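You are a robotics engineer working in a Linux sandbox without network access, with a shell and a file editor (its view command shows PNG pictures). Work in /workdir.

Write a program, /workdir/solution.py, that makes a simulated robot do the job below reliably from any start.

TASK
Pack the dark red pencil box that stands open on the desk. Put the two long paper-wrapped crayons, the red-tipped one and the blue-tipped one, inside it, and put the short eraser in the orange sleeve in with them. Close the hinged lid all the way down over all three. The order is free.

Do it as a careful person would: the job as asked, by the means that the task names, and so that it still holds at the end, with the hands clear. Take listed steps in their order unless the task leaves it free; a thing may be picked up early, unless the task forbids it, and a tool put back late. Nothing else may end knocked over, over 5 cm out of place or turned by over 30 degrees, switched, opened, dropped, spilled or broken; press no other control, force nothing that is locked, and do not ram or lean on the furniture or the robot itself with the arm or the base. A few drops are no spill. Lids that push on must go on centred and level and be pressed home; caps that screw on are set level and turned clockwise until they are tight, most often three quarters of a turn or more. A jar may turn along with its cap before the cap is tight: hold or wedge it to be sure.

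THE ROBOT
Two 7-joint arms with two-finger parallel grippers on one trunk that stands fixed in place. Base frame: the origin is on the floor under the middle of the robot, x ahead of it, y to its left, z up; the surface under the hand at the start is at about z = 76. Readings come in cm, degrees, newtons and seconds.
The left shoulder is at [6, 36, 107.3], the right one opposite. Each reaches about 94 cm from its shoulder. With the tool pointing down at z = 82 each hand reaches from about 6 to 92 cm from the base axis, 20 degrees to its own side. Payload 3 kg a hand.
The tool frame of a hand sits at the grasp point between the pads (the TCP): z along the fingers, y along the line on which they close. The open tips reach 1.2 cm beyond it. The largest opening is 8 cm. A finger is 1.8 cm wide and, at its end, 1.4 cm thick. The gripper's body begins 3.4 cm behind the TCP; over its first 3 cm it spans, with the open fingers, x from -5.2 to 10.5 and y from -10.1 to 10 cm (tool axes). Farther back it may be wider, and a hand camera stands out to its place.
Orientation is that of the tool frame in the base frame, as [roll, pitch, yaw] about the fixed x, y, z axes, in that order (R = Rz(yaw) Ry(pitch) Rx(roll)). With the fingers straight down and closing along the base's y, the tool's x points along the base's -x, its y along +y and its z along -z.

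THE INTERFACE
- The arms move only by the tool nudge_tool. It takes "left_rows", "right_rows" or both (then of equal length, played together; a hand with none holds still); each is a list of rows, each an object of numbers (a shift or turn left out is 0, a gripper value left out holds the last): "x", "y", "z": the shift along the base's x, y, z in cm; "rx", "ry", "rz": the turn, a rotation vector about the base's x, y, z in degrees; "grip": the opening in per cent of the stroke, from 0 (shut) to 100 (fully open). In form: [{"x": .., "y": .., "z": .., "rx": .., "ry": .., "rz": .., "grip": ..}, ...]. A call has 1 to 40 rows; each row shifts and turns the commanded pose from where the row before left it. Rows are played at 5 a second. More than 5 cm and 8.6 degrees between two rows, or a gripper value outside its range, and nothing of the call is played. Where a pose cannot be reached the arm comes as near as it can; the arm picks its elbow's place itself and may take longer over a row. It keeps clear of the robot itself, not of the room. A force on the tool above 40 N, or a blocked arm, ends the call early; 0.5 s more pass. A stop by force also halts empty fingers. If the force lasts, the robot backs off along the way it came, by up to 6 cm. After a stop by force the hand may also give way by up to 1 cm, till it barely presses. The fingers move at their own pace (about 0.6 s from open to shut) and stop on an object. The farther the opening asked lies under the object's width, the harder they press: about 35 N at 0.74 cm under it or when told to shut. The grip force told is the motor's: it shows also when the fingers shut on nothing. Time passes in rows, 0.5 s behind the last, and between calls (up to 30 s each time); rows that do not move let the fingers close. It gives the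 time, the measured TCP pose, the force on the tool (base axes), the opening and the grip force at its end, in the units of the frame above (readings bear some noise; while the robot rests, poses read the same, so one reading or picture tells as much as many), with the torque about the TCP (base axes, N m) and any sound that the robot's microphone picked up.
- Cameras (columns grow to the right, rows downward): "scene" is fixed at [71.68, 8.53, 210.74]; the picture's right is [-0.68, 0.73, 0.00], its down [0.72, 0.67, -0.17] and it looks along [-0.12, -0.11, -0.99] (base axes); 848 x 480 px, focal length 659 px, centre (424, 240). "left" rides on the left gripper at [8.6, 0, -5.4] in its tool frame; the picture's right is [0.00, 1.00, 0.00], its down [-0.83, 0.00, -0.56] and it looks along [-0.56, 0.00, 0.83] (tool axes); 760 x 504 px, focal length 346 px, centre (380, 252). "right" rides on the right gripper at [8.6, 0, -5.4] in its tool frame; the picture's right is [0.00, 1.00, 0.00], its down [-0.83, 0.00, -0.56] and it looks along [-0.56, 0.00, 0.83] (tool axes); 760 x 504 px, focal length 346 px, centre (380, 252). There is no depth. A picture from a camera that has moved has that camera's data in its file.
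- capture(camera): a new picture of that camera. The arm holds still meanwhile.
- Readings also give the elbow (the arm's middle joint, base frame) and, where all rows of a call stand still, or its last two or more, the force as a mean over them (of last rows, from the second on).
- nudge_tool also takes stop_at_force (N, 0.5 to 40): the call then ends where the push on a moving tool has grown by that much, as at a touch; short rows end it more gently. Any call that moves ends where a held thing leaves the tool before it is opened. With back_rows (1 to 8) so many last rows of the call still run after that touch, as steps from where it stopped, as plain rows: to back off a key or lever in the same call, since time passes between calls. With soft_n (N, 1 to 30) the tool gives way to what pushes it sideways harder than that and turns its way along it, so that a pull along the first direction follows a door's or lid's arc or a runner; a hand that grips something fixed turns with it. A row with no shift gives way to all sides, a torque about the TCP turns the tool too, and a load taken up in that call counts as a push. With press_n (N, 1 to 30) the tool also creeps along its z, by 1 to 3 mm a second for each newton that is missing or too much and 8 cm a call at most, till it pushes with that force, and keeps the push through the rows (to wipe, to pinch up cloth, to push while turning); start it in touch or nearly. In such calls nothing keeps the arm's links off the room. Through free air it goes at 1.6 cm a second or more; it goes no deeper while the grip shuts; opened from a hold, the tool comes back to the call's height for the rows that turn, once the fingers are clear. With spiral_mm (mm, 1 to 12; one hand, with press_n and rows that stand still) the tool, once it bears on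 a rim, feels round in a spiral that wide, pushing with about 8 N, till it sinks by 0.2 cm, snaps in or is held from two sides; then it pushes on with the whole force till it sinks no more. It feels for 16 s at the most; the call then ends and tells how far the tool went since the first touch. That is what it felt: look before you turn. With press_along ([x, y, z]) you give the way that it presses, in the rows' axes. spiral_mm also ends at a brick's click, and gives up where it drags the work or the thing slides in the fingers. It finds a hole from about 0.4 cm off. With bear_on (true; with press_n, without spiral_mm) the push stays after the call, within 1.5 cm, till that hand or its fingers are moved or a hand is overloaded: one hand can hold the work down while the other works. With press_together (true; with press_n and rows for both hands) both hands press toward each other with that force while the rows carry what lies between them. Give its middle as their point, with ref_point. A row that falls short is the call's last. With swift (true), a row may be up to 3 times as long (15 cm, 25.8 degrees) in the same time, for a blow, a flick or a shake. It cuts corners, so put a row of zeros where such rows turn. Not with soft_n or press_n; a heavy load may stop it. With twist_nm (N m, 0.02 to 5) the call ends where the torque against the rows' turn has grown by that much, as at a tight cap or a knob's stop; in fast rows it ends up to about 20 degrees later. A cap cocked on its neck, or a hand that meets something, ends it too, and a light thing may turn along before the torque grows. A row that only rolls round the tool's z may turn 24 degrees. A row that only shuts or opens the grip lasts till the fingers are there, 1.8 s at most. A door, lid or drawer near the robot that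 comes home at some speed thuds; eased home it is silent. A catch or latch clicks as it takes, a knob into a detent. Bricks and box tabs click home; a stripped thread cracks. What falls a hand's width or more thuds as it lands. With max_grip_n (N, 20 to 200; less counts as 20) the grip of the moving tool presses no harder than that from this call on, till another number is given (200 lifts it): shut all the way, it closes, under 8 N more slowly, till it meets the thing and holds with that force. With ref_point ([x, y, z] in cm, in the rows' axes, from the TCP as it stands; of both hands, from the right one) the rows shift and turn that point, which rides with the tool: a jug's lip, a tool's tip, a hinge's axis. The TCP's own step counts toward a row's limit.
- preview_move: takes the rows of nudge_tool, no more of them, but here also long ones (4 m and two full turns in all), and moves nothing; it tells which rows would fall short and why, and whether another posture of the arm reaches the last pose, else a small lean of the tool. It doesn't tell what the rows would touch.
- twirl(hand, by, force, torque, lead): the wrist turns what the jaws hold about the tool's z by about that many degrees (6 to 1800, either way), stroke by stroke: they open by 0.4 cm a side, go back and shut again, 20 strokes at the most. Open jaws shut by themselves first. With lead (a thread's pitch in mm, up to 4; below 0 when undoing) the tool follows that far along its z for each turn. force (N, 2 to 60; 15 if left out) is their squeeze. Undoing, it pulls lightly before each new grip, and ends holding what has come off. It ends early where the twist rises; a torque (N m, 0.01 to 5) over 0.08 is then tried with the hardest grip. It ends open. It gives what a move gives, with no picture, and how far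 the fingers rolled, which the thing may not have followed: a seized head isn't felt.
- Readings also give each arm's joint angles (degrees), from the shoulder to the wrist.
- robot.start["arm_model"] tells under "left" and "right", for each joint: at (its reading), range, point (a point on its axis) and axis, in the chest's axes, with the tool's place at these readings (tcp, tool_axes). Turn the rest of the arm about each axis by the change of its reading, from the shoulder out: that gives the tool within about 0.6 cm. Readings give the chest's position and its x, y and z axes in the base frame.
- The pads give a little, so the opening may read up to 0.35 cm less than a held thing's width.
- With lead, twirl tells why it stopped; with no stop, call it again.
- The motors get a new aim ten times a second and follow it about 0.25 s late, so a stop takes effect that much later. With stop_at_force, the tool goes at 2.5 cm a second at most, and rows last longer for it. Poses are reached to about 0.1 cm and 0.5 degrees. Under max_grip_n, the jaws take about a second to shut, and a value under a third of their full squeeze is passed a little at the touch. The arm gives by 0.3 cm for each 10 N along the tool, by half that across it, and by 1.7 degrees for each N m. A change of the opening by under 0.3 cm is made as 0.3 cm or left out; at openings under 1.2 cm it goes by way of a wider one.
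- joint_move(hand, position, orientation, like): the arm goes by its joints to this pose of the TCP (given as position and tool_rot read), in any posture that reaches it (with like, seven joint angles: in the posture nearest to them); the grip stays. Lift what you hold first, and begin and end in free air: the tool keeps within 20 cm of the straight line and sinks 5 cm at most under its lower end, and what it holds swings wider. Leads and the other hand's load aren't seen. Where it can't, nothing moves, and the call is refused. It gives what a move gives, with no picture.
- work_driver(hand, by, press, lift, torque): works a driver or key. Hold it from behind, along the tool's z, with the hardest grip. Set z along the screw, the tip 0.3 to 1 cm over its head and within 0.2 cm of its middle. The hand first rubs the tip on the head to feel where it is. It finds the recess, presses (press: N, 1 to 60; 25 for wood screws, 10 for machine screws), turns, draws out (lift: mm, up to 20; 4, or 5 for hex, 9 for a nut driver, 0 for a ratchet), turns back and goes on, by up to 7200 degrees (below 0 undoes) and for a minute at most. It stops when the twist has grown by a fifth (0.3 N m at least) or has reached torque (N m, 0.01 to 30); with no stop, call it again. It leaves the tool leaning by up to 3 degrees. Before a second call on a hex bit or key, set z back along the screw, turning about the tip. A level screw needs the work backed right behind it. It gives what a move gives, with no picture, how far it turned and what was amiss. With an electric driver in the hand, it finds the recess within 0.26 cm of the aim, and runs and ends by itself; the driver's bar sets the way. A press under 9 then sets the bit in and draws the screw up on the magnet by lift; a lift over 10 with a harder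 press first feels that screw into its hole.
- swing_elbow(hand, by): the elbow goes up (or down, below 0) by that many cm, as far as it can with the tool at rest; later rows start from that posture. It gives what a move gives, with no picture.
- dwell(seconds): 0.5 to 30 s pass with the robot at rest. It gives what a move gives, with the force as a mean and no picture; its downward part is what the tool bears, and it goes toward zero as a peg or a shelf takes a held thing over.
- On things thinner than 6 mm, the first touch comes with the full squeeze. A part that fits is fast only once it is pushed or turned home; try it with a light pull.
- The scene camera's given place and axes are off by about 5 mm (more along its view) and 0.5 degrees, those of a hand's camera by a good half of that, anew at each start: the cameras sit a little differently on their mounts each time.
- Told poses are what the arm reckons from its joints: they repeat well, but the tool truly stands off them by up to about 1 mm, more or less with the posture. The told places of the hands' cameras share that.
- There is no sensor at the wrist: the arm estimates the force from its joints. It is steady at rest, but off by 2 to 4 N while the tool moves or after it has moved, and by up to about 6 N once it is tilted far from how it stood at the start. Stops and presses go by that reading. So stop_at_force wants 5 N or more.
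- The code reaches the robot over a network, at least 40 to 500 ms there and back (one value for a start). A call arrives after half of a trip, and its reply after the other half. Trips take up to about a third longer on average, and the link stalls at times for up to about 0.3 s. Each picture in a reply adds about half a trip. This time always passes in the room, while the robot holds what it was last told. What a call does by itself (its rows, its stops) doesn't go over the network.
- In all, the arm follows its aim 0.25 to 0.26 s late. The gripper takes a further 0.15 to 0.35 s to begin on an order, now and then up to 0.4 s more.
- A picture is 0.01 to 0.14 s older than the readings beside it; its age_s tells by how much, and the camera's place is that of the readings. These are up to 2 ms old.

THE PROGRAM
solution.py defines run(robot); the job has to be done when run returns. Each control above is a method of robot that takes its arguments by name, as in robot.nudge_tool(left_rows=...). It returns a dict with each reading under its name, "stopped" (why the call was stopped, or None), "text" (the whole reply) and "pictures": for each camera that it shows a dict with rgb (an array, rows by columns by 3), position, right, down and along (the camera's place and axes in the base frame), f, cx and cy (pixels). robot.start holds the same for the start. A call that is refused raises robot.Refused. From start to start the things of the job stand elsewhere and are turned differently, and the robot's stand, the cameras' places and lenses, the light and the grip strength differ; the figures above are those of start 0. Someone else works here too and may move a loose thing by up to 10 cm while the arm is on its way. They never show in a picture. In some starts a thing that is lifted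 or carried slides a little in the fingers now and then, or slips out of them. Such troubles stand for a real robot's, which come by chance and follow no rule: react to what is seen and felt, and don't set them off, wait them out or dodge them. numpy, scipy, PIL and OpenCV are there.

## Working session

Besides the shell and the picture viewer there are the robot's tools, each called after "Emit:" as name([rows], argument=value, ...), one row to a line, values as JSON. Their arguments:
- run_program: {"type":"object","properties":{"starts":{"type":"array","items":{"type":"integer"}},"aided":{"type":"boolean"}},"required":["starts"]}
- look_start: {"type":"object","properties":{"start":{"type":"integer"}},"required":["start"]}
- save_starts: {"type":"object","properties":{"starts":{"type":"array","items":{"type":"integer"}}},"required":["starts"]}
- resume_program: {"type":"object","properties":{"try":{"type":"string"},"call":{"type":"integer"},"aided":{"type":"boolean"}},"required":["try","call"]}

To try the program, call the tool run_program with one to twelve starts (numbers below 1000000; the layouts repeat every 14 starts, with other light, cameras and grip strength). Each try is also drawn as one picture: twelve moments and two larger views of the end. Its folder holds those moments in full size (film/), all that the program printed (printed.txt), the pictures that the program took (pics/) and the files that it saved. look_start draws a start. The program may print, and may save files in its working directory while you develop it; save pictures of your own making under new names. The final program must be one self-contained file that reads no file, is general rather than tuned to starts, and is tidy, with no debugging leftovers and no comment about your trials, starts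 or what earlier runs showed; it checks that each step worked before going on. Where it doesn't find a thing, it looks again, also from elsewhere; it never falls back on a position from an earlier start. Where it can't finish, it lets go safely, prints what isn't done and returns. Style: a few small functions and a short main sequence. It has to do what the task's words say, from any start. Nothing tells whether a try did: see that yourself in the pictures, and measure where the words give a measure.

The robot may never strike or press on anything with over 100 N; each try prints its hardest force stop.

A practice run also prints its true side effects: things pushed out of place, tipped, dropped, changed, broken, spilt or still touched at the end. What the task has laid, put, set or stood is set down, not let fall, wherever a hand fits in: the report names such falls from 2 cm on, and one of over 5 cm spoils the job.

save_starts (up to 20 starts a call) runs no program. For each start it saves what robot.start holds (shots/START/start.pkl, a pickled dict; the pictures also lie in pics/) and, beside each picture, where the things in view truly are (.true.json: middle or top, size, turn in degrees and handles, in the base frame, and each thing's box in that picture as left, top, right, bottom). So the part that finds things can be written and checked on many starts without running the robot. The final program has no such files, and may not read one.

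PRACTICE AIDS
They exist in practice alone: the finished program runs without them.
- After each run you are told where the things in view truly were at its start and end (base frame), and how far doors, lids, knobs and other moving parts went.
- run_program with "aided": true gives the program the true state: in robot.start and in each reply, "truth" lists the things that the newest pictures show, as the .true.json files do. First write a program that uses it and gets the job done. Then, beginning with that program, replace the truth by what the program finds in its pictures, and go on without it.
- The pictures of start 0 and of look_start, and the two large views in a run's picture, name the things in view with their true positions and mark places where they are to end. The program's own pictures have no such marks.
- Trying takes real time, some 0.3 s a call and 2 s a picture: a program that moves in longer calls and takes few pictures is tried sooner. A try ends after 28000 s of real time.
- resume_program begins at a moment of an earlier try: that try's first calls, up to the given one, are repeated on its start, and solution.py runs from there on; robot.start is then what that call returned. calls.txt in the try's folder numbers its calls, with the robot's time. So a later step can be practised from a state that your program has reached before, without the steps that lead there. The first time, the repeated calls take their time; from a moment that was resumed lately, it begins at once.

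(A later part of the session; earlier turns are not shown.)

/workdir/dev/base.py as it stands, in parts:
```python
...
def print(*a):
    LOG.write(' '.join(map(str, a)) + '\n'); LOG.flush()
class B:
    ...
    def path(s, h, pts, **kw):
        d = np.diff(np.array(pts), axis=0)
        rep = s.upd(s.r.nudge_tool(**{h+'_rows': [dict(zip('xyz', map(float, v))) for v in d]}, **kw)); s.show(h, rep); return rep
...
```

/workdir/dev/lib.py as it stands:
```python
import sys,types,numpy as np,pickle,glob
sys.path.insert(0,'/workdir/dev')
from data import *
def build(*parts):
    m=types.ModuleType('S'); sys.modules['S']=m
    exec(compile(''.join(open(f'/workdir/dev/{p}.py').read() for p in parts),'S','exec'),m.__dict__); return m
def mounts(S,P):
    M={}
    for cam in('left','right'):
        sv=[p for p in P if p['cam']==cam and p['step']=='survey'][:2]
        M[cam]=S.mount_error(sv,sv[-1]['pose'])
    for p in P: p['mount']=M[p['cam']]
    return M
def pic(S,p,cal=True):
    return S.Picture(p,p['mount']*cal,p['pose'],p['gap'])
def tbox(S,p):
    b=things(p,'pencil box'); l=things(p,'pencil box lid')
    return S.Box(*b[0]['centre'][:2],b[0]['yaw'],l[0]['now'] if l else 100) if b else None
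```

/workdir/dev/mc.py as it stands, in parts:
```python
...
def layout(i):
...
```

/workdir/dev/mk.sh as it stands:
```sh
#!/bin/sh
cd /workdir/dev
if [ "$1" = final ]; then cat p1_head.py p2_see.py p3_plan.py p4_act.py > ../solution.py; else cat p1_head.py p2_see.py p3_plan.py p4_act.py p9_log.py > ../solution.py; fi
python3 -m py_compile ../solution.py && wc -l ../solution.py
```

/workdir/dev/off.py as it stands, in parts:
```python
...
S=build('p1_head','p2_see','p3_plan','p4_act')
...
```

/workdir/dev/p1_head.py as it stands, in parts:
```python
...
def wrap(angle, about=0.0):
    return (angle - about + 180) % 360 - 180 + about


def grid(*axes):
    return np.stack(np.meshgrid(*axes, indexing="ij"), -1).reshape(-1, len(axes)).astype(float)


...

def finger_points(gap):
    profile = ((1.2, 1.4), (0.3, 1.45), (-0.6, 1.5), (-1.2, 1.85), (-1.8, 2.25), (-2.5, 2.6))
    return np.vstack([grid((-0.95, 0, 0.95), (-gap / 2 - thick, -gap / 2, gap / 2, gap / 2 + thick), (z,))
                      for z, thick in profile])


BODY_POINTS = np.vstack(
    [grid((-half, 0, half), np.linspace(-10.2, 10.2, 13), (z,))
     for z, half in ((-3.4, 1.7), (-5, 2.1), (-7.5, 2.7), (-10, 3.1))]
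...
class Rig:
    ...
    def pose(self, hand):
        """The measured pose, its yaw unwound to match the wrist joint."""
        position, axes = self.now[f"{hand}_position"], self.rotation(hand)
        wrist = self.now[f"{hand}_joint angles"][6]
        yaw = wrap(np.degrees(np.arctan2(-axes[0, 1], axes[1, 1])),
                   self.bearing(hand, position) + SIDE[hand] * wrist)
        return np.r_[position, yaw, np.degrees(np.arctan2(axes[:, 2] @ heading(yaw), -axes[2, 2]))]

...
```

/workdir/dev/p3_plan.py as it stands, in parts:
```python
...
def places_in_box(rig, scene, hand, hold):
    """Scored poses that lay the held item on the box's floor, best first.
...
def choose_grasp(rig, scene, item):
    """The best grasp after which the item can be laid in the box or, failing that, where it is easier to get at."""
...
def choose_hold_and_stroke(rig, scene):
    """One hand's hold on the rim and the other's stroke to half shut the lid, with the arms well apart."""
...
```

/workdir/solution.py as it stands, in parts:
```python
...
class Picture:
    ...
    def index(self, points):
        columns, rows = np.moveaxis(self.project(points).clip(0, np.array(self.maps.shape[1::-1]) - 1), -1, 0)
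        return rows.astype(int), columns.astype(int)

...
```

```bash
cd /workdir; cat runs/021_start123456/log.txt | head -120; cat dev/p9_log.py
```

```text
== survey pics 0-14 box(60.4,0.4,-105,lid 100) era(62.9,-37.0,-138) red(60.9,5.5,125) blu(51.7,-7.2,-75) packed ['red'] edge 44.0 13.2s
== pick blu(51.7,-7.2,-75)
   choose_grasp left hold(w0.8,12,0.0) [51.7, -7.2, 77.5, -75.5, 12.0] 2.60 2.1s
252.1 l [50.56, -3.05, 97.94, -75.74, 11.7] F[-0.8, -1.3, 1.1] g2.64   
256.3 l [51.16, -4.62, 89.38, -75.56, 12.1] F[-2.1, 0.6, 0.4] g2.64 {'stop_at_force': 8}  
   picture 15 cra[61.5,4.7,76.7]-55/0 pen[60.4,0.4,77.7]-105/0 cra[51.9,-7.4,76.4]-75/79 era[62.6,-36.9,76.6]-138/0 lid100.0
   refind blu(51.8,-7.5,-75) 0.1s
260.5 l [51.38, -6.32, 81.34, -75.56, 12.2] F[0.4, -0.2, -0.5] g2.64 {'stop_at_force': 8}  
   picture 16 cra[61.5,4.7,76.7]-55/0 pen[60.4,0.4,77.7]-105/0 cra[51.9,-7.4,76.4]-75/79 era[62.6,-36.9,76.6]-138/0 lid100.0
   refind blu(51.9,-7.5,-75) 0.2s
262.2 l [51.58, -6.51, 80.76, -75.24, 12.3] F[-0.4, -0.2, 3.2] g2.64 {'stop_at_force': 8} STOP stopped in row 4 (left hand): the force on the tool changed by as much 
!! pick Setback("the left hand did not get where it was sent (stopped in row 4 (left hand): the force on the tool changed by as much as was asked; the commanded pose now lies on the row's line, as far along as the tool got)")
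264.4 l [50.49, -2.83, 97.92, -75.12, 11.7] F[-0.6, -0.7, -0.6] g2.64   
268.1 l [59.96, 52.04, 110.07, 0.17, -20.0] F[-0.2, -0.8, -1.7] g7.96   
== survey pics 17-23 box(60.4,0.4,-105,lid 100) era(62.4,-36.8,-137) red(60.5,6.3,124) blu(51.6,-7.1,-75) packed ['red'] edge 44.0 5.5s
== pick blu(51.6,-7.1,-75)
   choose_grasp right hold(w0.8,12,1.4) [52.0, -8.4, 77.5, 119.7, 12.0] 3.14 2.2s
295.7 r [54.15, -12.21, 97.95, 119.98, 11.9] F[-1.1, -0.7, -0.8] g3.16   
300.6 r [53.2, -10.51, 89.12, 119.28, 11.9] F[-1.7, -0.5, -0.6] g3.16 {'stop_at_force': 8}  
   picture 24 cra[61.5,4.7,76.7]-54/2 pen[60.5,0.4,77.7]-104/0 cra[51.9,-7.4,76.4]-75/79 era[62.6,-36.9,76.6]-138/0 lid100.0
   refind blu(51.8,-7.4,-75) 0.2s
304.7 r [52.46, -9.24, 81.44, 119.78, 12.1] F[0.1, 0.4, 0.1] g3.16 {'stop_at_force': 8}  
   picture 25 cra[61.5,4.7,76.7]-54/2 pen[60.5,0.4,77.7]-104/0 cra[51.9,-7.4,76.4]-75/79 era[62.6,-36.9,76.6]-138/0 lid100.0
   refind blu(51.9,-7.5,-75) 0.2s
306.5 r [52.4, -9.08, 80.73, 119.8, 11.8] F[-0.6, -0.6, 1.8] g3.16 {'stop_at_force': 8} STOP stopped in row 4 (right hand): the force on the tool changed by as muc 
!! pick Setback("the right hand did not get where it was sent (stopped in row 4 (right hand): the force on the tool changed by as much as was asked; the commanded pose now lies on the row's line, as far along as the tool got)")
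308.7 r [54.09, -12.25, 97.95, 119.72, 12.0] F[-1.0, 1.3, -0.7] g3.16   
312.8 r [60.06, -52.0, 109.96, -0.17, -20.0] F[-1.1, 1.4, -0.7] g8.0   
== survey pics 26-32 box(60.5,0.4,-105,lid 100) era(62.5,-36.8,-139) red(60.6,6.3,124) blu(51.7,-7.2,-75) packed ['red'] edge 44.0 5.5s
== pick blu(51.7,-7.2,-75)
   choose_grasp left hold(w0.8,12,1.4) [51.3, -5.9, 77.5, -90.3, 12.0] 3.14 1.7s
337.3 l [51.28, -1.46, 97.89, -90.3, 11.8] F[0.0, -0.5, -0.4] g3.24   
341.5 l [51.32, -3.41, 89.35, -90.22, 12.5] F[-0.7, -0.8, 0.6] g3.24 {'stop_at_force': 8}  
   picture 33 cra[61.6,4.7,76.7]-54/2 pen[60.5,0.5,77.7]-104/0 cra[51.9,-7.4,76.4]-75/79 era[62.6,-36.9,76.6]-138/0 lid100.0
   refind blu(51.8,-7.4,-75) 0.1s
345.7 l [51.26, -4.99, 81.31, -90.34, 11.8] F[-1.6, 0.1, -0.1] g3.24 {'stop_at_force': 8}  
   picture 34 cra[61.6,4.7,76.7]-54/2 pen[60.5,0.5,77.7]-104/0 cra[51.9,-7.4,76.4]-75/79 era[62.6,-36.9,76.6]-138/0 lid100.0
   refind blu(51.9,-7.5,-75) 0.2s
347.3 l [51.41, -5.04, 80.79, -90.3, 11.8] F[-0.3, -0.7, 2.0] g3.24 {'stop_at_force': 8} STOP stopped in row 3 (left hand): the force on the tool changed by as much 
!! pick Setback("the left hand did not get where it was sent (stopped in row 3 (left hand): the force on the tool changed by as much as was asked; the commanded pose now lies on the row's line, as far along as the tool got)")
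349.5 l [51.35, -1.5, 97.88, -90.34, 11.8] F[-1.1, -1.0, -0.9] g3.24   
352.9 l [59.99, 51.92, 110.1, -0.43, -20.1] F[-0.9, -1.1, -0.5] g7.96   
== survey pics 35-41 box(60.5,0.2,-105,lid 100) era(62.5,-36.8,-139) red(60.7,6.2,124) blu(51.8,-7.3,-75) packed ['red'] edge 44.0 5.1s
== pick blu(51.8,-7.3,-75)
   choose_grasp left hold(w0.8,12,0.0) [51.8, -7.3, 77.5, -75.2, 12.0] 2.60 1.9s
377.3 l [50.65, -3.04, 97.89, -74.64, 11.9] F[-0.6, 0.3, -2.0] g2.58   
381.5 l [51.27, -4.82, 89.31, -75.44, 12.0] F[-2.0, -1.7, -0.6] g2.58 {'stop_at_force': 8}  
   picture 42 cra[61.6,4.6,76.7]-54/3 pen[60.6,0.3,77.7]-104/0 cra[51.9,-7.4,76.4]-75/79 era[62.6,-36.9,76.6]-138/0 lid100.0
   refind blu(51.7,-7.4,-76) 0.1s
385.7 l [51.58, -6.51, 81.28, -75.04, 12.0] F[-0.1, -1.1, -0.9] g2.58 {'stop_at_force': 8}  
   picture 43 cra[61.6,4.6,76.7]-54/3 pen[60.6,0.3,77.7]-104/0 cra[51.9,-7.4,76.4]-75/79 era[62.6,-36.9,76.6]-138/0 lid100.0
   refind blu(51.9,-7.4,-76) 0.1s
387.1 l [51.63, -6.58, 80.81, -75.02, 11.9] F[0.0, -1.7, -0.6] g2.58 {'stop_at_force': 8} STOP stopped in row 3 (left hand): the force on the tool changed by as much 
!! pick Setback("the left hand did not get where it was sent (stopped in row 3 (left hand): the force on the tool changed by as much as was asked; the commanded pose now lies on the row's line, as far along as the tool got)")
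389.3 l [50.61, -3.13, 98.01, -75.02, 12.1] F[0.3, -1.3, -1.4] g2.58   
392.9 l [60.06, 52.06, 109.94, -0.07, -20.0] F[-1.4, -1.0, 0.4] g7.96   
== survey pics 44-50 box(60.6,0.2,-105,lid 100) era(62.4,-36.7,-140) red(60.7,6.2,124) blu(51.6,-7.1,-75) packed ['red'] edge 44.0 5.2s
== pick blu(51.6,-7.1,-75)
   choose_grasp left hold(w0.8,22,3.2) [50.8, -4.0, 77.6, -75.4, 22.0] 2.60 1.2s
416.2 l [48.82, 3.99, 98.09, -75.11, 22.1] F[-1.0, 0.2, 0.7] g2.6   
421.0 l [49.65, 0.39, 88.6, -75.54, 22.0] F[-0.4, -0.4, 1.5] g2.6 {'stop_at_force': 8}  
   picture 51 cra[61.7,4.6,76.7]-55/2 pen[60.7,0.3,77.7]-105/0 cra[51.9,-7.4,76.4]-75/79 era[62.6,-36.9,76.6]-138/0 lid100.0
   refind blu(51.9,-7.3,-75) 0.1s
425.1 l [50.41, -2.48, 81.25, -75.54, 22.0] F[-1.3, -1.2, 0.4] g2.6 {'stop_at_force': 8}  
   picture 52 cra[61.7,4.6,76.7]-55/2 pen[60.7,0.3,77.7]-105/0 cra[51.9,-7.4,76.4]-75/79 era[62.6,-36.9,76.6]-138/0 lid100.0
   refind blu(52.0,-7.7,-75) 0.2s
427.0 l [50.71, -3.45, 78.93, -75.04, 22.0] F[-1.6, -0.2, -0.2] g2.6 {'stop_at_force': 8}  
   picture 53 cra[61.7,4.6,76.7]-55/2 pen[60.7,0.3,77.7]-105/0 cra[51.9,-7.4,76.4]-75/79 era[62.6,-36.9,76.6]-138/0 lid100.0
   refind blu(51.6,-6.3,102) 0.2s
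431.2 l [50.81, -3.95, 77.52, -75.54, 22.0] F[-1.9, 0.6, -0.7] g2.6 {'stop_at_force': 6} STOP stopped in row 16 (left hand): the force on the tool changed by as muc 
431.9 l [50.81, -3.97, 77.61, -75.54, 22.0] F[-2.1, -0.4, -1.5] g2.6   
434.5 l [50.79, -3.97, 77.67, -75.54, 22.0] F[-0.3, -0.7, -0.9] g0.68 {'max_grip_n': 25}  
== carry left hold(w0.8,22,3.2)
   choose_place [56.3, -3.3, 77.9, -15.0, 22.0] [49.9, -0.7, 86.0, -75.5, 22.0] [56.3, -3.3, 86.0, -15.0, 22.0] 0.1s
435.8 l [49.98, -0.67, 85.95, -75.54, 22.1] F[-0.8, -2.5, -0.3] g0.68   
438.3 l [56.38, -3.37, 86.09, -14.83, 22.0] F[-1.3, -0.1, -0.5] g0.68   
439.0 l [56.35, -3.25, 85.88, -14.89, 22.0] F[-1.6, 1.0, -0.8] g0.68 {'stop_at_force': 8}  
   picture 54 cra[61.7,4.6,76.7]-55/2 pen[60.7,0.3,77.7]-105/0 cra[59.8,-4.2,84.2]-15/108 era[62.6,-36.9,76.6]-138/0 lid100.0
   find_box box(60.5,0.3,-105,lid 100) 0.1s
441.4 l [56.39, -3.16, 82.38, -14.87, 21.9] F[-1.7, -0.3, 0.6] g0.68 {'stop_at_force': 8}  
   picture 55 cra[61.7,4.6,76.7]-55/2 pen[60.7,0.3,77.7]-105/0 cra[59.8,-4.1,80.6]-15/107 era[62.6,-36.9,76.6]-138/0 lid100.0
   find_box box(60.0,0.8,-109,lid 100) 0.1s
== carry left hold(w0.8,22,3.2)
   choose_place [47.8, -15.0, 77.6, 0.0, 22.0] [55.0, -2.8, 86.0, -14.9, 21.9] [47.8, -15.0, 86.0, 0.0, 22.0] 0.1s
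442.8 l [55.0, -2.77, 85.93, -14.94, 21.9] F[-0.7, 0.5, -0.8] g0.68   
444.4 l [47.67, -15.13, 85.98, -0.02, 22.1] F[-0.7, -0.2, -2.6] g0.0  STOP stopped in row 5 (left hand): the held thing left the tool; the comman 
!! carry Setback('the left hand did not get where it was sent (stopped in row 5 (left hand): the held thing left the tool; the commanded pose is now the measured one)')
446.2 l [42.86, -15.09, 98.02, -0.16, 22.1] F[-0.1, -0.4, -0.6] g0.0   
451.1 l [59.95, 51.95, 110.1, 0.33, -19.7] F[-1.5, 0.2, -0.9] g8.0   
== survey pics 56-62 box(60.6,0.2,-105,lid 100) era(62.5,-36.7,-139) red(60.9,5.9,124) blu(51.4,-15.4,3) packed ['red'] edge 44.0 5.8s
== pick blu(51.4,-15.4,3)
   choose_grasp right hold(w0.8,12,1.4) [50.0, -15.5, 77.5, 3.3, 12.0] 2.60 3.8s
478.8 r [45.56, -15.71, 97.98, 3.3, 11.9] F[-0.9, 0.1, 0.6] g2.62   
483.0 r [47.65, -15.55, 89.19, 3.42, 11.8] F[-0.1, 0.7, 0.7] g2.62 {'stop_at_force': 8}  
   picture 63 cra[61.7,4.6,76.7]-55/2 pen[60.7,0.3,77.7]-105/0 cra[51.4,-15.3,76.4]4/159 era[62.6,-36.9,76.6]-138/0 lid100.0
   refind blu(51.4,-15.3,4) 0.1s
487.0 r [49.03, -15.53, 81.35, 3.34, 12.3] F[-0.9, 0.9, 1.5] g2.62 {'stop_at_force': 8}  
   picture 64 cra[61.7,4.6,76.7]-55/2 pen[60.7,0.3,77.7]-105/0 cra[51.4,-15.3,76.4]4/159 era[62.6,-36.9,76.6]-138/0 lid100.0
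   refind blu(51.5,-15.2,7) 0.1s
489.0 r [49.79, -15.42, 78.96, 3.42, 11.9] F[-1.0, 1.0, 1.2] g2.62 {'stop_at_force': 8}  
   picture 65 cra[61.7,4.6,76.7]-55/2 pen[60.7,0.3,77.7]-105/0 cra[51.4,-15.3,76.4]4/159 era[62.6,-36.9,76.6]-138/0 lid100.0
   refind blu(51.4,-15.3,7) 0.1s
493.3 r [50.0, -15.47, 77.4, 3.32, 12.2] F[-1.6, 0.2, -0.5] g2.62 {'stop_at_force': 6} STOP stopped in row 17 (right hand): the force on the tool changed by as mu 
494.1 r [50.02, -15.48, 77.48, 3.32, 12.2] F[-1.3, 0.5, -1.1] g2.62   
496.6 r [50.02, -15.48, 77.48, 3.32, 12.2] F[-1.5, 0.5, -1.2] g0.68 {'max_grip_n': 25}  
== carry right hold(w0.8,12,1.4)
   choose_place [58.2, -4.7, 77.8, 25.0, 12.0] [50.0, -15.5, 86.0, 3.3, 12.2] [58.2, -4.7, 86.0, 25.0, 12.0] 0.1s
497.9 r [50.02, -15.51, 85.93, 3.32, 12.2] F[-1.2, 0.5, -0.9] g0.0  STOP stopped in row 3 (right hand): the held thing left the tool; the comma 
!! carry Setback('the right hand did not get where it was sent (stopped in row 3 (right hand): the held thing left the tool; the commanded pose is now the measured one)')
499.5 r [47.39, -15.65, 97.97, 3.34, 12.2] F[-0.8, 0.3, 0.1] g0.0   
502.3 r [60.05, -51.99, 110.02, 0.07, -20.2] F[-0.3, 0.2, -0.4] g8.0   
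== survey pics 66-72 box(60.6,0.2,-105,lid 100) era(62.5,-36.8,-140) red(60.9,5.8,124) blu(51.3,-15.5,3) packed ['red'] edge 44.0 5.9s
== pick era(62.5,-36.8,-140)
   choose_grasp right hold(w2.2,0,0.5) [62.1, -37.1, 77.3, 40.5, 0.0] 4.00 3.9s
530.2 r [62.08, -37.06, 97.94, 40.4, -0.1] F[-2.1, 1.0, 1.0] g4.0   
534.3 r [62.15, -37.09, 89.38, 40.3, -0.1] F[-2.8, 0.7, 0.2] g4.0 {'stop_at_force': 8}  
   picture 73 cra[61.7,4.6,76.7]-55/2 pen[60.7,0.3,77.7]-105/0 cra[51.4,-15.5,76.4]4/161 era[62.6,-36.9,76.6]-138/0 lid100.0
   refind era(62.6,-36.9,-137) 0.1s
538.6 r [62.14, -37.02, 81.34, 40.3, 0.2] F[-1.1, 0.9, 0.7] g4.0 {'stop_at_force': 8}  
   picture 74 cra[61.7,4.6,76.7]-55/2 pen[60.7,0.3,77.7]-105/0 cra[51.4,-15.5,76.4]4/161 era[62.6,-36.9,76.6]-138/0 lid100.0


# ---- development wrapper
import pickle as _pickle, time as _time, traceback as _tb
_LOG = open("log.txt", "w")
_PICS = []
_STEP = []
def _log(*a):
    _LOG.write(" ".join(map(str, a)) + "\n"); _LOG.flush()
def _truth(reply):
    out = []
    for t in reply.get("truth") or []:
        if t["name"] in ("crayon", "eraser", "pencil box"): out.append(f"{t['name'][:3]}{t['centre']}{t['yaw']:.0f}/{t.get('tilt')}".replace(" ", ""))
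        if t["name"] == "pencil box lid": out.append(f"lid{t['now']}")
    return " ".join(out)
def _show(v):
    if isinstance(v, np.ndarray): return str(np.round(v if v.ndim == 1 else v[0], 1).tolist())
    if isinstance(v, Item): return f"{v.name[:3]}({v.x:.1f},{v.y:.1f},{wrap(v.yaw):.0f}{',edge' if v.size == ERASER_ON_EDGE else ''})"
    if isinstance(v, Box): return f"box({v.x:.1f},{v.y:.1f},{wrap(v.yaw):.0f},lid {v.lid:.0f})"
    if isinstance(v, Hold): return f"hold(w{v.width},{v.lean},{v.ahead:.1f})"
    if isinstance(v, list): return " ".join(map(_show, v))
    if isinstance(v, float): return f"{v:.2f}"
    return str(getattr(v, "__name__", v))
_call = Rig.call
def _logged(self, control, **kw):
    reply = _call(self, control, **kw)
    hands = [h for h in SIDE if f"{h}_rows" in kw] or ([kw["camera"]] if kw.get("camera") in SIDE else [])
    opts = {k: v for k, v in kw.items() if "rows" not in k}
    if control == "capture":
        h = kw["camera"]
        _PICS.append(dict(reply["pictures"][h], cam=h, truth=reply.get("truth"), gap=self.gap(h), pose=self.pose(h), mount=self.mounts.get(h), time=self.now["time"], step=_STEP[-1] if _STEP else ""))
        if "survey" not in _STEP: _log("   picture", len(_PICS) - 1, _truth(reply))
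    elif "survey" not in _STEP or reply["stopped"]:
        _log(f"{reply.get('time')}", *[f"{h[0]} {np.round(self.pose(h), 2).tolist()} F{self.now[h + '_contact_force']} g{self.gap(h)}" for h in hands], opts or "", ("STOP " + reply["stopped"][:70]) if reply["stopped"] else "", reply.get("heard", ""))
    return reply
Rig.call = _logged
_reaches = Rig.reaches
def _reaches_logged(self, hand, path):
    ok = _reaches(self, hand, path)
    if not ok: _log("   preview refuses", hand, np.round(path[-1], 1).tolist(), self.robot.preview_move(**{f"{hand}_rows": self.rows(hand, path, 30, 45)})["text"][:160])
    return ok
Rig.reaches = _reaches_logged
def _wrap(name, quiet):
    f = globals()[name]
    def g(*a, **k):
        _STEP.append(name); t = _time.process_time(); n = len(_PICS)
        if not quiet and name != "survey": _log("==", name, *[_show(x) for x in a if isinstance(x, (str, Hold, Item))])
        try:
            r = f(*a, **k)
        except Exception as e:
            _log("!!", name, repr(e)); raise
        finally:
            _STEP.pop()
        if name == "survey":
            s = a[1]; _log("== survey", f"pics {n}-{len(_PICS) - 1}", _show(s.box), *map(_show, s.items.values()), "packed", sorted(x[:3] for x in s.packed), f"edge {s.clutter.edge} {_time.process_time() - t:.1f}s")
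        elif quiet and "survey" not in _STEP:
            _log("  ", name, *[_show(v) for v in (r if isinstance(r, tuple) else (r,))], f"{_time.process_time() - t:.1f}s")
        return r
    globals()[name] = g
for _n in ("survey", "pick", "carry", "set_down", "half_shut", "press_shut"): _wrap(_n, False)
for _n in ("choose_grasp", "choose_place", "choose_hold_and_stroke", "choose_last_stroke", "refind", "find_box", "lid_height"): _wrap(_n, True)
_run = run
def run(robot):
    try:
        _run(robot)
    except Exception:
        _log(_tb.format_exc()); print("CRASH", _tb.format_exc()[-120:])
    finally:
        _pickle.dump(_PICS, open("shots.pkl", "wb"))
```

```bash
cd /workdir; cat dev/p2_see.py; cat dev/inside.py; cat dev/mc.py
```

```text
# ---------------------------------------------------------------- seeing

def ramp(values, zero, one):
    return ((values - zero) / (one - zero)).clip(0, 1)


def climb(score, start, steps, rounds):
    """The nearest peak (value, place) of a function, by steps along its axes that halve each round."""
    best, value = np.array(start, float), score(start)
    for steps in np.outer(0.5 ** np.arange(rounds), steps):
        moves = [move for move in np.vstack([np.diag(steps), -np.diag(steps)]) if move.any()]
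        for _ in range(12):
            before = value
            for move in moves:
                tried = score(best + move)
                if tried > value:
                    best, value = best + move, tried
            if value == before:
                break
    return value, best


def camera_axes(shot):
    return np.column_stack([shot["right"], shot["down"], shot["along"]])


def mount_error(shots, pose):
    """How far a hand's camera sits off its stated place, in its own axes, by where the open pads show."""
    light = np.log(np.max([cv2.GaussianBlur(np.float32(shot["rgb"][..., 0]), (0, 0), 1) for shot in shots], 0) + 20)
    shot = shots[-1]
    edges = np.vstack([grid((0.8,), (-4.8, -4.5, -4.2, 4.2, 4.5, 4.8), (1.1,)),
                       grid((-0.9, -0.7, -0.5), (-4.0, 4.0), (1.1,))])
    outward = np.array([(0, -2)] * 6 + [(2, 0), (-2, 0)] * 3)
    shifts = grid(*[np.arange(-0.8, 0.81, 0.04)] * 3)
    local = (on_tool(pose, edges) - shot["position"]) @ camera_axes(shot) - shifts[:, None]
    pixels = [shot["cx"], shot["cy"]] + shot["f"] * local[..., :2] / local[..., 2:]
    outside, inside = (light[tuple((pixels + side * outward).astype(int).T[::-1])] for side in (1, -1))
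    contrast = (outside - inside).clip(None, 1).mean(0) - 0.1 * (shifts ** 2).sum(1)
    return np.average(shifts, axis=0, weights=np.exp((contrast - contrast.max()) / 0.01))


SEEN, CRIMSON, PALE, BLUE, RED, ORANGE, BARE, GREEN, LIGHT = range(9)


class Picture:
    """A hand camera's picture as maps of the colours that matter, told by ratios so that shadows do not."""

    def __init__(self, shot, mount, pose, gap):
        self.axes, self.f, self.middle = camera_axes(shot), shot["f"], np.array([shot["cx"], shot["cy"]])
        self.position = shot["position"] + self.axes @ mount
        light, green, blue = np.moveaxis(cv2.GaussianBlur(np.float32(shot["rgb"]), (0, 0), 0.7) + 2, -1, 0)
        green, blue = green / light, blue / light
        yellow = green - blue

        (left, top), (right, _) = self.project(on_tool(pose, grid((0.8,), (-gap / 2, gap / 2), (1.1,))))
        rows, columns = np.indices(light.shape)
        outward = np.maximum(left - columns, columns - right)
        seen = (rows < top - 6) | (outward < -4 - 2.5 * gap) | (outward > 75 + rows - top)

        crimson = ramp(green + blue, 0.74, 0.62) * ramp(yellow, 0.26, 0.14)
        pale = ramp(np.minimum(blue, green - 0.15), 0.3, 0.6) * ramp(yellow, 0.0, 0.08) * ramp(light, 25, 45)
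        blue_wax = ramp(yellow, 0.12, -0.02) * ramp(green, 0.6, 0.72) * ramp(light, 190, 150)
        red_wax = ramp(yellow, 0.3, 0.18) * ramp(green, 0.72, 0.58)
        orange = ramp(yellow, 0.14, 0.22) * ramp(blue, 0.55, 0.4)
        bare = orange * ramp(blue - np.average(blue, weights=orange ** 4 + 1e-6), 0.2, 0.12) * ramp(light, 60, 90)
        maps = [seen, crimson, pale, blue_wax, red_wax, orange, bare, green, np.log(light)]
        self.maps = np.float32(np.dstack(maps) * seen[..., None])
        self.maps[[0, -1]] = self.maps[:, [0, -1]] = 0

    def project(self, points):
        local = (points - self.position) @ self.axes
        return self.middle + self.f * local[..., :2] / local[..., 2:].clip(1.0)

    def index(self, points):
        columns, rows = np.moveaxis(self.project(points).clip(0, np.array(self.maps.shape[1::-1]) - 1), -1, 0)
        return rows.astype(int), columns.astype(int)

    def at(self, points):
        """The maps' values where these points show; all zero for points that do not."""
        return self.maps[self.index(points)]


def outline(*rings):
    """Points round the box's outline, for rings given by how far they are drawn in and their height."""
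    angles = np.radians((np.arange(0, 360, 90)[:, None] + np.linspace(0, 90, 6)).ravel())
    corners = np.repeat([[1, 1], [-1, 1], [-1, -1], [1, -1]], 6, axis=0) * [HALF_LENGTH - CORNER, HALF_WIDTH - CORNER]
    arcs = np.column_stack([np.cos(angles), np.sin(angles)])
    return np.vstack([np.column_stack([corners + (CORNER - inset) * arcs, 0 * angles + z]) for inset, z in rings])


TRAY = outline((0, RIM), (0.35, 0.4), (0.7, 0))
LID = outline((0, 0), (0.2, 1.3), (0.7, LID_DEPTH)) + [0, HINGE, 0]


def box_overlap(pictures, scale):
    """A function that scores a box by the crimson within its outline, in pictures shrunk by the scale.

    The outer walls may mirror the desk, so only within the rims does the desk's colour count against it.
    """
    small = [cv2.resize(p.maps[..., [SEEN, CRIMSON, ORANGE]], None, fx=1 / scale, fy=1 / scale,
                        interpolation=cv2.INTER_AREA).transpose(2, 0, 1) for p in pictures]
    gains = [(crimson - 0.1 * seen, -0.6 * orange * (1 - crimson)) for seen, crimson, orange in small]

    def score(values):
        box = Box(*values[:3], np.clip(values[3], 0, LID_OPEN))
        parts, total = (box.world(TRAY), box.on_lid(LID)), 0.0
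        for picture, (whole, within_rims) in zip(pictures, gains):
            pixels = [np.int32((picture.project(part) / scale - 0.5).clip(-2000, 2000) * 64) for part in parts]
            for gain, count in ((whole, None), (within_rims, 24)):
                mask = np.zeros(gain.shape, np.uint8)
                for part in pixels:
                    cv2.fillConvexPoly(mask, cv2.convexHull(part[:count]), 255, cv2.LINE_AA, 6)
                total += np.vdot(mask, gain) * scale ** 2 / 255
        return total
    return score


def find_box(pictures, last, lid_free):
    """The box that fits the pictures best, or None. One seen before is taken to be turned by little."""
    rough, fine = box_overlap(pictures, 8), box_overlap(pictures, 2)
    spots = grid(np.arange(36, 90, 3.0), np.arange(-48, 49, 3.0), (DESK + 2,))
    shown = sum(picture.at(spots) for picture in pictures)
    spots = spots[shown[:, CRIMSON] > 0.4 * shown[:, SEEN]]
    yaws, lid = (np.arange(0, 360, 20), LID_OPEN) if last is None else (last.yaw + np.arange(-40, 41, 20), last.lid)
    guesses = sorted(((x, y, yaw, lid) for (x, y, _), yaw in product(spots, yaws)), key=rough)[-5:]
    if not guesses:
        return None
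    if last:
        angles = (0, LID_HALF_SHUT, LID_OPEN) if lid_free else (lid,)
        guesses += [(last.x, last.y, last.yaw, angle) for angle in angles]
    peaks = [climb(rough, guess, (1.2, 1.2, 8, 16 * lid_free), 3) for guess in guesses]
    x, y, yaw, lid = climb(fine, max(peaks, key=lambda peak: peak[0])[1], (0.4, 0.4, 2, 4 * lid_free), 4)[1]
    return Box(x, y, yaw, np.clip(lid, 0, LID_OPEN))


class Probe:
    """Reads a picture at points that are given in the frames of many places (x, y, yaw) at once."""

    def __init__(self, picture, places):
        self.picture, self.places = picture, np.atleast_2d(places)

    def values(self, xs, ys, z):
        x, y = grid(xs, ys).T[..., None]
        middles = self.places[:, None] * [1, 1, 0] + [0, 0, DESK + z]
        return self.picture.at(middles + x * heading(self.places[:, 2:]) + y * heading(self.places[:, 2:] + 90))

    def mean(self, *where):
        """The maps' means over the points; points that are hidden lower them once they are many."""
        values = self.values(*where)
        return values.sum(1).T / values[..., SEEN].sum(1).clip(0.7 * values.shape[1])


def wrapper_likeness(probe, _):
    """How well a crayon's paper wrapper, centred on each place, matches: about 1 at best."""
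    along = np.linspace(-3.45, 3.45, 9)
    ends = probe.mean((-3.85, 3.85), (0,), 0.6)
    paper = probe.mean(along, (-0.2, 0.2), 0.65)[PALE] - probe.mean(along, (-0.7, 0.7), 0.45)[PALE] - 0.3 * ends[PALE]
    return paper * (0.6 + 0.4 * (ends[RED] + ends[BLUE]).clip(0, 1))


def eraser_likeness(probe, size):
    """How well the eraser, with the middle of its bare end on each place, matches: about 1 at best."""
    half, height = size[1] / 2, size[2]
    bare, sleeved, across = (-0.85, 0, 0.85), np.linspace(-4.75, -1.3, 5), (0.2 - half, 0, half - 0.2)
    rubber, sleeve = probe.mean(bare, across, height), probe.mean(sleeved, across, height)
    sides, end = (np.minimum(probe.mean(*where, 0), probe.mean(*where, height))[PALE]
                  for where in ((bare, (-half - 0.3, half + 0.3)), ((1.35,), across)))
    white = (rubber[PALE] - 0.6 * sides - 0.3 * end - 0.5 * sleeve[PALE]).clip(0)
    lit = ramp(rubber[LIGHT] / rubber[SEEN].clip(0.1) - sleeve[LIGHT] / sleeve[SEEN].clip(0.1), -0.9, -0.4)
    edges = []
    for xs, ys, dx, dy in ((sleeved, (-half,), 0, -0.25), (sleeved, (half,), 0, 0.25), ((-5.1,), across, -0.25, 0)):
        inside, outside = (probe.values(np.add(xs, way * dx), np.add(ys, way * dy), height) for way in (-1, 1))
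        step = np.abs(inside - outside)[..., [GREEN, LIGHT]] @ [10, 2] * inside[..., SEEN] * outside[..., SEEN]
        edges.append(step.clip(0, 1).mean(1))
    hue = ramp(sleeve[GREEN] / sleeve[SEEN].clip(0.1), 0.62, 0.48)
    return white * lit * sleeve[ORANGE] * (0.1 + 0.35 * np.mean(edges, 0) + 0.35 * np.min(edges, 0) + 0.2 * hue)


def best_places(picture, likeness, size, area, yaws):
    """The best matches (likeness, place) about the pale spots of an area (x, y, reach)."""
    xs, ys = (middle + np.arange(-area[2], area[2], 0.3) for middle in area[:2])
    spots = grid(xs, ys, (DESK + size[2],))
    pale = ndimage.uniform_filter(picture.at(spots)[:, PALE].reshape(len(xs), -1), round(size[1] / 0.45))
    spots = spots[(pale - ndimage.uniform_filter(pale, 17) > 0.25).ravel() & within_reach(spots)]
    places = np.column_stack([np.repeat(spots[:, :2], len(yaws), 0), np.tile(yaws, len(spots))])
    scores, found = likeness(Probe(picture, places), size), []
    while len(found) < 4 and scores.max(initial=0) > 0.2:
        place = places[scores.argmax()]
        for step in (0.25, 0.12, 0.06):
            near = place + grid(*[np.arange(-2, 3) * step] * 3) * [1, 1, 20]
            fits = likeness(Probe(picture, near), size)
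            place = np.average(near, axis=0, weights=np.exp((fits - fits.max()) / 0.015))
        along, across, _ = Placed(*place).local(places).T
        scores[scores.argmax()] = 0
        scores[(np.abs(along) < size[0] / 2) & (np.abs(across) < size[1] / 2 + 0.2)] = 0
        found.append((fits.max(), place))
    return found


def within_reach(points):
    return (points[:, 0] > 34) & (points[:, 0] < 87) & (np.abs(points[:, 1]) < 64)


def sightings(picture, area):
    """What looks like a crayon or the eraser in an area (x, y, reach), as pairs of likeness and item."""
    found = []
    for score, place in best_places(picture, wrapper_likeness, CRAYON, area, np.arange(0, 180, 7.5)):
        probe = Probe(picture, [place, place + [0, 0, 180]])
        near, far, beside = (probe.mean(xs, ys, 0.4) for xs, ys in (
            ((3.9, 4.2, 4.5), (-0.1, 0.1)), ((4.6, 4.85, 5.1), (-0.1, 0.1)), ((4.6, 5.1), (-0.8, 0.8))))
        name, wax = ("blue crayon", BLUE) if near[BLUE].max() > 0.3 else ("red crayon", RED)
        x, y, yaw = probe.places[np.argmax(far[wax] - 0.5 * beside[wax] - 0.4 * far[SEEN])]
        crayon = Item(*(x, y) + 0.6 * heading(yaw)[:2], yaw, name, CRAYON)
        found.append((score * ramp(near[wax].max(), -0.3, 0.5), crayon))
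    for size, trust in ((ERASER, 1.0), (ERASER_ON_EDGE, 0.8)):
        for score, (x, y, yaw) in best_places(picture, eraser_likeness, size, area, np.arange(0, 360, 15)):
            found.append((score * trust, Item(*(x, y) - 2.0 * heading(yaw)[:2], yaw, "eraser", size)))
    return found


def refind(picture, item):
    """The item as a close picture shows it, or None; a sighting where it is expected counts for more."""
    found = [(score + 0.25 * (seen.shift_from(item) < 1.6), seen)
             for score, seen in sightings(picture, (item.x, item.y, 13)) if seen.name == item.name]
    score, seen = max(found, key=lambda sighting: sighting[0], default=(0, None))
    return seen if score > 0.65 else None


def support(item, views):
    """How well the sightings of several pictures bear an item out: the best likeness and half the next."""
    scores = [max((score for score, other in view if other.name == item.name
                   and np.hypot(other.x - item.x, other.y - item.y) < 2), default=0) for view in views]
    return np.sort(scores)[-2:] @ [0.5, 1.0]


def desk_edge(pictures):
    """Where the desk begins, ahead of the robot."""
    xs, ys = np.arange(34.0, 70.0), np.arange(-45.0, 46.0)
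    shown = sum(picture.at(grid(xs, ys, (DESK,))) for picture in pictures).reshape(len(xs), len(ys), -1).sum(1)
    return xs[np.argmax(shown[:, BARE] > 0.5 * shown[:, SEEN])]


def sight_clearance(picture, points, known, edge):
    """By how much the lines of sight through these points miss all but the desk, the floor and the known shapes."""
    bare = np.uint8(picture.maps[..., BARE] >= 0.5 * picture.maps[..., SEEN])
    for corners in known:
        cv2.fillConvexPoly(bare, cv2.convexHull(np.int32(picture.project(corners))), 1)
    bare = cv2.morphologyEx(bare, cv2.MORPH_CLOSE, np.ones((7, 7), np.uint8))
    inside, outside = (cv2.distanceTransform(mask, cv2.DIST_L2, 3) for mask in (bare, 1 - bare))
    pixels = np.where(picture.maps[..., SEEN], inside - outside, -60)[picture.index(points)]
    rays = points - picture.position
    lands = picture.position[0] + rays[:, 0] * (DESK - picture.position[2]) / rays[:, 2]
    return np.where(lands < edge + 3, 5.0, pixels * np.abs(rays @ picture.axes[:, 2]) / picture.f)


class Clutter:
    """Whatever else stands on the desk: a point is clear of it if any picture shows bare desk behind it."""
    ORIGIN, SHAPE = (34, -72, DESK), (62, 145, 23)

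    def __init__(self, pictures, known):
        self.edge = desk_edge(pictures)
        points = grid(*map(np.arange, self.SHAPE)) + self.ORIGIN
        clear = np.max([sight_clearance(picture, points, known, self.edge) for picture in pictures], axis=0)
        self.field = np.maximum(clear, points[:, 2] - (TRAVEL - 3)).reshape(self.SHAPE)

    def room(self, poses, points):
        """Least distance of the tool's points from the clutter, for each pose."""
        cells = np.moveaxis(on_tool(poses, points) - self.ORIGIN, -1, 0)
        return ndimage.map_coordinates(self.field, cells, order=1, mode="nearest").min(-1)


class Scene:
    """What is known of the desk and of how far the job has got."""

    def __init__(self):
        self.box, self.clutter, self.items = None, None, {}
        self.packed, self.latched, self.grasps_tried = set(), False, []

    def left_out(self):
        return [name for name in SIZES if name not in self.packed]

    def missing(self):
        return [name for name in self.left_out() if name not in self.items]

    def find_items(self, pictures):
        """Take each item's best borne-out sighting. One that was laid in the box stays packed unless seen outside."""
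        views = [sightings(picture, (60, picture.position[1], 42)) for picture in pictures]
        ranked = sorted((support(item, views), score, astuple(item)) for view in views for score, item in view)
        self.items = {}
        for backing, _, fields in ranked:
            item = Item(*fields)
            if backing > (0.5 if item.name in self.packed and self.box.holds(item) else 0.85):
                self.items[item.name] = item
        inside = {name for name, item in self.items.items() if self.box.holds(item)}
        self.packed = (self.packed - set(self.items)) | inside

    def map_clutter(self, pictures):
        known = [self.box.world(TRAY), self.box.on_lid(LID), *(item.corners() for item in self.items.values())]
        self.clutter = Clutter(pictures, known)

    def check_box(self, picture):
        seen = find_box([picture], self.box, lid_free=False)
        if seen is None or seen.shift_from(self.box) > 0.9:
            self.box = seen or self.box
            raise Setback("the box is no longer where it was")


import sys,json,glob,os,re,numpy as np,cv2
# last look_into_box picture (camera at about z=106..110, yaw 0) and the final scene view
tiles=[]
for run in sys.argv[1:]:
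    best=None
    for j in sorted(glob.glob(f'runs/{run}/pics/*.json'),key=lambda p:int(os.path.basename(p).split('_')[0])):
        if 'true' in j: continue
        d=json.load(open(j))
        if abs(d['position'][2]-108.8)<0.6 and abs(d['along'][0]-0.245)<0.03 and abs(d['along'][1])<0.03: best=j
    im=cv2.imread(best[:-5]+'.png')[60:400,190:570].copy()
    end=cv2.imread(sorted(glob.glob(f'runs/{run}/film/*.png'))[-1])
    h,w=end.shape[:2]; end=cv2.resize(end[int(h*.08):int(h*.98),int(w*.3):int(w*.63)],(220,340),interpolation=cv2.INTER_AREA)
    t=np.hstack([im,end]); cv2.putText(t,run,(5,18),0,.55,(255,255,255),2); tiles.append(t)
while len(tiles)%3: tiles.append(0*tiles[0])
cv2.imwrite('pics/sheet.png',np.vstack([np.hstack(tiles[i:i+3]) for i in range(0,len(tiles),3)]))
import sys,json,time; sys.path.insert(0,'/workdir/dev')
from off import *
class NoClutter:
    def __init__(s,e): s.edge=e
    def room(s,poses,points): return np.full(np.shape(poses)[:-1],5.0)
def layout(i):
    st=pickle.load(open(f'/workdir/shots/{i}/start.pkl','rb')); T={}
    for cam in('scene','left','right'):
        for t in json.load(open(f'/workdir/shots/{i}/pics/000_{cam}.true.json'))['things']: T[t['name'],tuple(t['centre'])]=t
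    T=list(T.values()); sc=S.Scene()
    b=[t for t in T if t['name']=='pencil box'][0]; sc.box=S.Box(*b['centre'][:2],b['yaw'])
    for n,t in zip(S.SIZES,[t for t in T if t['name']=='crayon']+[t for t in T if t['name']=='eraser']): sc.items[n]=S.Item(*t['centre'][:2],t['yaw'],n,S.SIZES[n])
    sc.clutter=NoClutter([50,40,50,45,45,50,45,50,45,50,40,50,45,45][i])
    return S.Rig(Fake(st)),sc
def moved(rng,sc,it):
    while True:
        a,r=rng.uniform(0,360),rng.uniform(4,10)
        n=S.replace(it,x=it.x+r*S.heading(a)[0],y=it.y+r*S.heading(a)[1])
        line=n.world(S.grid(np.linspace(-.5,.5,9)*n.size[0],(-n.size[1]/2,n.size[1]/2),(0.5,)))
        x,y,_=sc.box.local(line).T
        if S.rounded_rectangle(x,y,10.15,5.25,2.2).min()>.3 and line[:,0].min()>sc.clutter.edge and line[:,0].max()<sc.clutter.edge+28: return n
if __name__=='__main__':
    rng=np.random.default_rng(0); N=bad=relay=0
    for i in range(14):
        rig,sc=layout(i)
        for name,it in list(sc.items.items()):
            for k in range(int(sys.argv[1])):
                n=sc.items[name]=moved(rng,sc,it); N+=1
                if np.hypot(n.x-sc.box.x,n.y-sc.box.y)>19 and n.x<74: continue
                g=S.grasps(rig,sc,n)
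                if not g: bad+=1; print(i,name,'local',sc.box.local([n.x,n.y,76])[:2],round(S.wrap(2*(n.yaw-sc.box.yaw))/2),'at',round(n.x),round(n.y))
            sc.items[name]=it
    print(N,bad)
```

```bash
cd /workdir; cp solution.py dev/final_b.py; cat dev/off.py; python3 - <<'E'
import re
p='dev/p1_head.py'; s=open(p).read()
old=s[s.index("def finger_points(gap):"):s.index("BODY_POINTS = np.vstack(")]
new='''def finger_points(gap):
    """Points through both fingers, so close together that no wall of the box fits between them."""
    profile = ((1.2, 1.4), (0.3, 1.45), (-0.6, 1.5), (-1.2, 1.85), (-1.8, 2.25), (-2.5, 2.6))
    return np.vstack([grid(np.linspace(-0.95, 0.95, 6), side * np.linspace(gap / 2, gap / 2 + thick, 5), (z,))
                      for side, (z, thick) in product((-1, 1), profile)])


'''
open(p,'w').write(s.replace(old,new))
E
dev/mk.sh final; nproc; time python3 dev/mc.py 30
```

```text
import sys,time; sys.path.insert(0,'/workdir/dev')
from lib import *
import cv2
np.set_printoptions(precision=1,suppress=True,linewidth=170)
S=build('p1_head','p2_see','p3_plan','p4_act')
class Fake:
    def __init__(s,st): s.start=st
    def preview_move(s,**k): return {'text':'ok'}
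def load(run):
    P=pickle.load(open(f'/workdir/runs/{run}/shots.pkl','rb'))
    n=2*len(S.LOOKOUTS+S.FURTHER_LOOKOUTS)
    for cam in S.SIDE:
        sv=[p for p in P[:n] if p['cam']==cam]; m=S.mount_error(sv,sv[-1]['pose'])
        for p in P:
            if p['cam']==cam: p['mount']=m
    ps=[pic(S,p) for p in P[:n+1]]
    sc=S.Scene(); sc.box=S.find_box(ps[:n],None,True); sc.find_items(ps); sc.map_clutter(ps[:n])
    rig=S.Rig(Fake(pickle.load(open(f'/workdir/shots/{int(run.split("start")[1])%14}/start.pkl','rb'))))
    return rig,sc,P
def heights(sc,res=.25):
    xs,ys=np.arange(36,95,res),np.arange(-70,70,res)
    H=np.zeros((len(xs),len(ys)))
    for z in np.arange(0.3,20,1):
        d=S.ndimage.map_coordinates(sc.clutter.field,(S.grid(xs,ys,(76+z,))-sc.clutter.ORIGIN).T,order=1).reshape(H.shape); H[d<0]=z+2
    im=cv2.applyColorMap(np.uint8(H*11.5),cv2.COLORMAP_JET); im[H==0]=255
    px=lambda p: np.int32((p[:,1::-1]-[-70,36])/res)
    for i in sc.items.values(): cv2.polylines(im,[cv2.convexHull(px(i.corners()))],1,(0,140,0),1)
    cv2.polylines(im,[cv2.convexHull(px(sc.box.world(S.TRAY)))],1,(0,0,160),1)
    return im,px
if __name__=='__main__':
    ims=[]
    for run in sys.argv[1:]:
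        rig,sc,P=load(run); im,px=heights(sc)
        for t in P[0]['truth']+P[1]['truth']:
            if 'handles' in t and 'lid' not in t['name']: cv2.circle(im,tuple(px(np.array(t['handles']))[0].tolist()),5,(255,0,255),1)
        for name,it in list(sc.items.items()):
            t=time.time(); hand,hold,pose,gap=S.choose_grasp(rig,sc,it)
            way=np.array([S.backed_off(pose,b) for b in range(0,18,2)])
            print(run,name,hand,hold.lean,round(hold.ahead,1),pose,'skew',round(S.wrap(2*(pose[3]-it.yaw))/2),'body',sc.clutter.room(way,S.BODY_POINTS).min().round(1),'fingers',sc.clutter.room(way[:2],S.finger_points(gap)).min().round(1),f'{time.time()-t:.1f}s')
            cv2.polylines(im,[cv2.convexHull(px(S.on_tool(way[0],S.BODY_POINTS[:156])))],1,(0,0,0),1)
        h=S.choose_hold_and_stroke(rig,sc); print('  lid',h[0],S.headroom(sc,h[1]).round(1),S.headroom(sc,h[3]).round(1))
        ims.append(im)
    while len(ims)%2: ims.append(0*ims[0])
    cv2.imwrite('/workdir/pics/sheet.png',np.vstack([np.hstack(ims[i:i+2]) for i in range(0,len(ims),2)]))
1057 ../solution.py
2
1 blue crayon local [ 0.7 11.8] -5 at 49 11
2 eraser local [-11.1   5.6] 74 at 63 -19
2 eraser local [0.8 9.1] 74 at 61 -7
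2 eraser local [2.6 9.1] 74 at 61 -5
2 eraser local [-12.5   6. ] 74 at 62 -21
3 eraser local [-1.4  9.1] -66 at 53 -8
10 blue crayon local [13.3  3. ] 88 at 45 26
10 blue crayon local [12.2  2.9] 88 at 45 24
10 blue crayon local [12.   1.2] 88 at 47 25
10 blue crayon local [11.2 -1.8] 88 at 50 25
10 blue crayon local [11.7  1.1] 88 at 47 25
10 blue crayon local [11.2  2.4] 88 at 46 24
10 blue crayon local [11.3  1. ] 88 at 47 24
10 blue crayon local [11.9 -2.1] 88 at 50 26
1260 14
real	3m50.299s
user	3m48.013s
sys	0m0.137s
```

```bash
cd /workdir; cat > /tmp/t7.py <<'E'
import sys; sys.path.insert(0,'/workdir/dev')
from mc import *
for i in range(14):
    rig,sc=layout(i); out=[]
    for name,it in list(sc.items.items()):
        t=time.process_time(); hand,hold,pose,gap=S.choose_grasp(rig,sc,it)
        pl=S.places_in_box(rig,sc,hand,hold)
        out.append(f"{hand[0]} l{hold.lean} a{hold.ahead:.1f} sk{round(S.wrap(2*(pose[3]-it.yaw))/2)} n{len(pl)} {time.process_time()-t:.1f}s")
    t=time.process_time(); h=S.choose_hold_and_stroke(rig,sc)
    print(i,' | '.join(out),'| lid',h[0],f"{time.process_time()-t:.1f}s")
E
python3 /tmp/t7.py; head -12 runs/021_start123456/calls.txt; ls runs/021_start123456; cat runs/021_start123456/printed.txt
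```

```text
0 l l12 a1.4 sk0 n276 5.8s | l l12 a1.4 sk0 n276 5.3s | r l22 a0.5 sk0 n241 5.8s | lid left 1.5s
1 l l12 a1.4 sk0 n165 4.7s | l l22 a0.7 sk0 n165 6.9s | r l0 a0.0 sk0 n380 11.0s | lid right 1.6s
2 l l12 a1.4 sk0 n30 6.6s | l l0 a0.0 sk0 n89 4.1s | r l22 a1.6 sk15 n316 2.9s | lid right 1.5s
3 l l12 a1.4 sk0 n276 3.4s | l l12 a1.4 sk0 n276 4.2s | r l22 a1.6 sk0 n150 2.3s | lid left 1.5s
4 l l12 a1.4 sk0 n276 3.0s | l l12 a0.0 sk0 n186 6.5s | r l0 a0.0 sk0 n380 5.6s | lid left 1.5s
5 l l12 a1.4 sk0 n204 3.1s | l l12 a1.4 sk0 n204 5.8s | r l0 a0.0 sk0 n380 11.8s | lid right 1.6s
6 l l12 a1.4 sk0 n276 3.3s | l l12 a1.4 sk0 n276 6.3s | r l0 a0.0 sk0 n328 10.2s | lid left 1.6s
7 l l12 a1.4 sk0 n149 4.2s | l l12 a1.4 sk0 n149 3.1s | r l0 a0.0 sk0 n380 5.3s | lid right 1.5s
8 l l12 a1.4 sk0 n276 3.7s | l l12 a1.4 sk0 n276 6.3s | r l0 a0.5 sk0 n112 5.6s | lid left 1.5s
9 l l22 a0.7 sk0 n239 6.6s | l l12 a1.4 sk0 n246 7.2s | r l0 a0.5 sk0 n131 7.2s | lid left 1.6s
10 l l12 a1.4 sk0 n276 3.5s | l l12 a1.4 sk0 n276 3.7s | r l0 a0.0 sk0 n380 11.4s | lid left 1.6s
11 l l12 a1.4 sk0 n164 3.5s | l l12 a1.4 sk0 n164 4.4s | r l0 a0.0 sk0 n380 5.8s | lid right 1.5s
12 l l12 a1.4 sk0 n221 6.7s | l l12 a1.4 sk0 n221 8.4s | r l0 a0.0 sk0 n380 5.1s | lid left 1.4s
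13 l l12 a1.4 sk0 n276 4.1s | l l12 a1.4 sk0 n276 3.0s | r l0 a0.0 sk0 n378 5.2s | lid left 1.5s
1 5.8 s nudge_tool
2 5.8 s capture
3 6.0 s capture
4 8.3 s nudge_tool
5 8.4 s capture
6 8.5 s capture
7 10.2 s nudge_tool
8 10.3 s capture
9 10.4 s capture
10 17.0 s nudge_tool
11 17.1 s capture
12 17.2 s capture
calls.txt
film
film.png
log.txt
pics
printed.txt
shots.pkl
solution.py
Setback: the left hand did not get where it was sent (stopped in row 4 (left hand): the force on the tool changed by as much as was asked; the commanded pose now lies on the row's line, as far along as the tool got)
Setback: the right hand did not get where it was sent (stopped in row 4 (right hand): the force on the tool changed by as much as was asked; the commanded pose now lies on the row's line, as far along as the tool got)
Setback: the left hand did not get where it was sent (stopped in row 3 (left hand): the force on the tool changed by as much as was asked; the commanded pose now lies on the row's line, as far along as the tool got)
Setback: the left hand did not get where it was sent (stopped in row 3 (left hand): the force on the tool changed by as much as was asked; the commanded pose now lies on the row's line, as far along as the tool got)
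Setback: the left hand did not get where it was sent (stopped in row 5 (left hand): the held thing left the tool; the commanded pose is now the measured one)
Setback: the right hand did not get where it was sent (stopped in row 3 (right hand): the held thing left the tool; the commanded pose is now the measured one)
Done: both crayons and the eraser are in the box, and its lid is shut.
```

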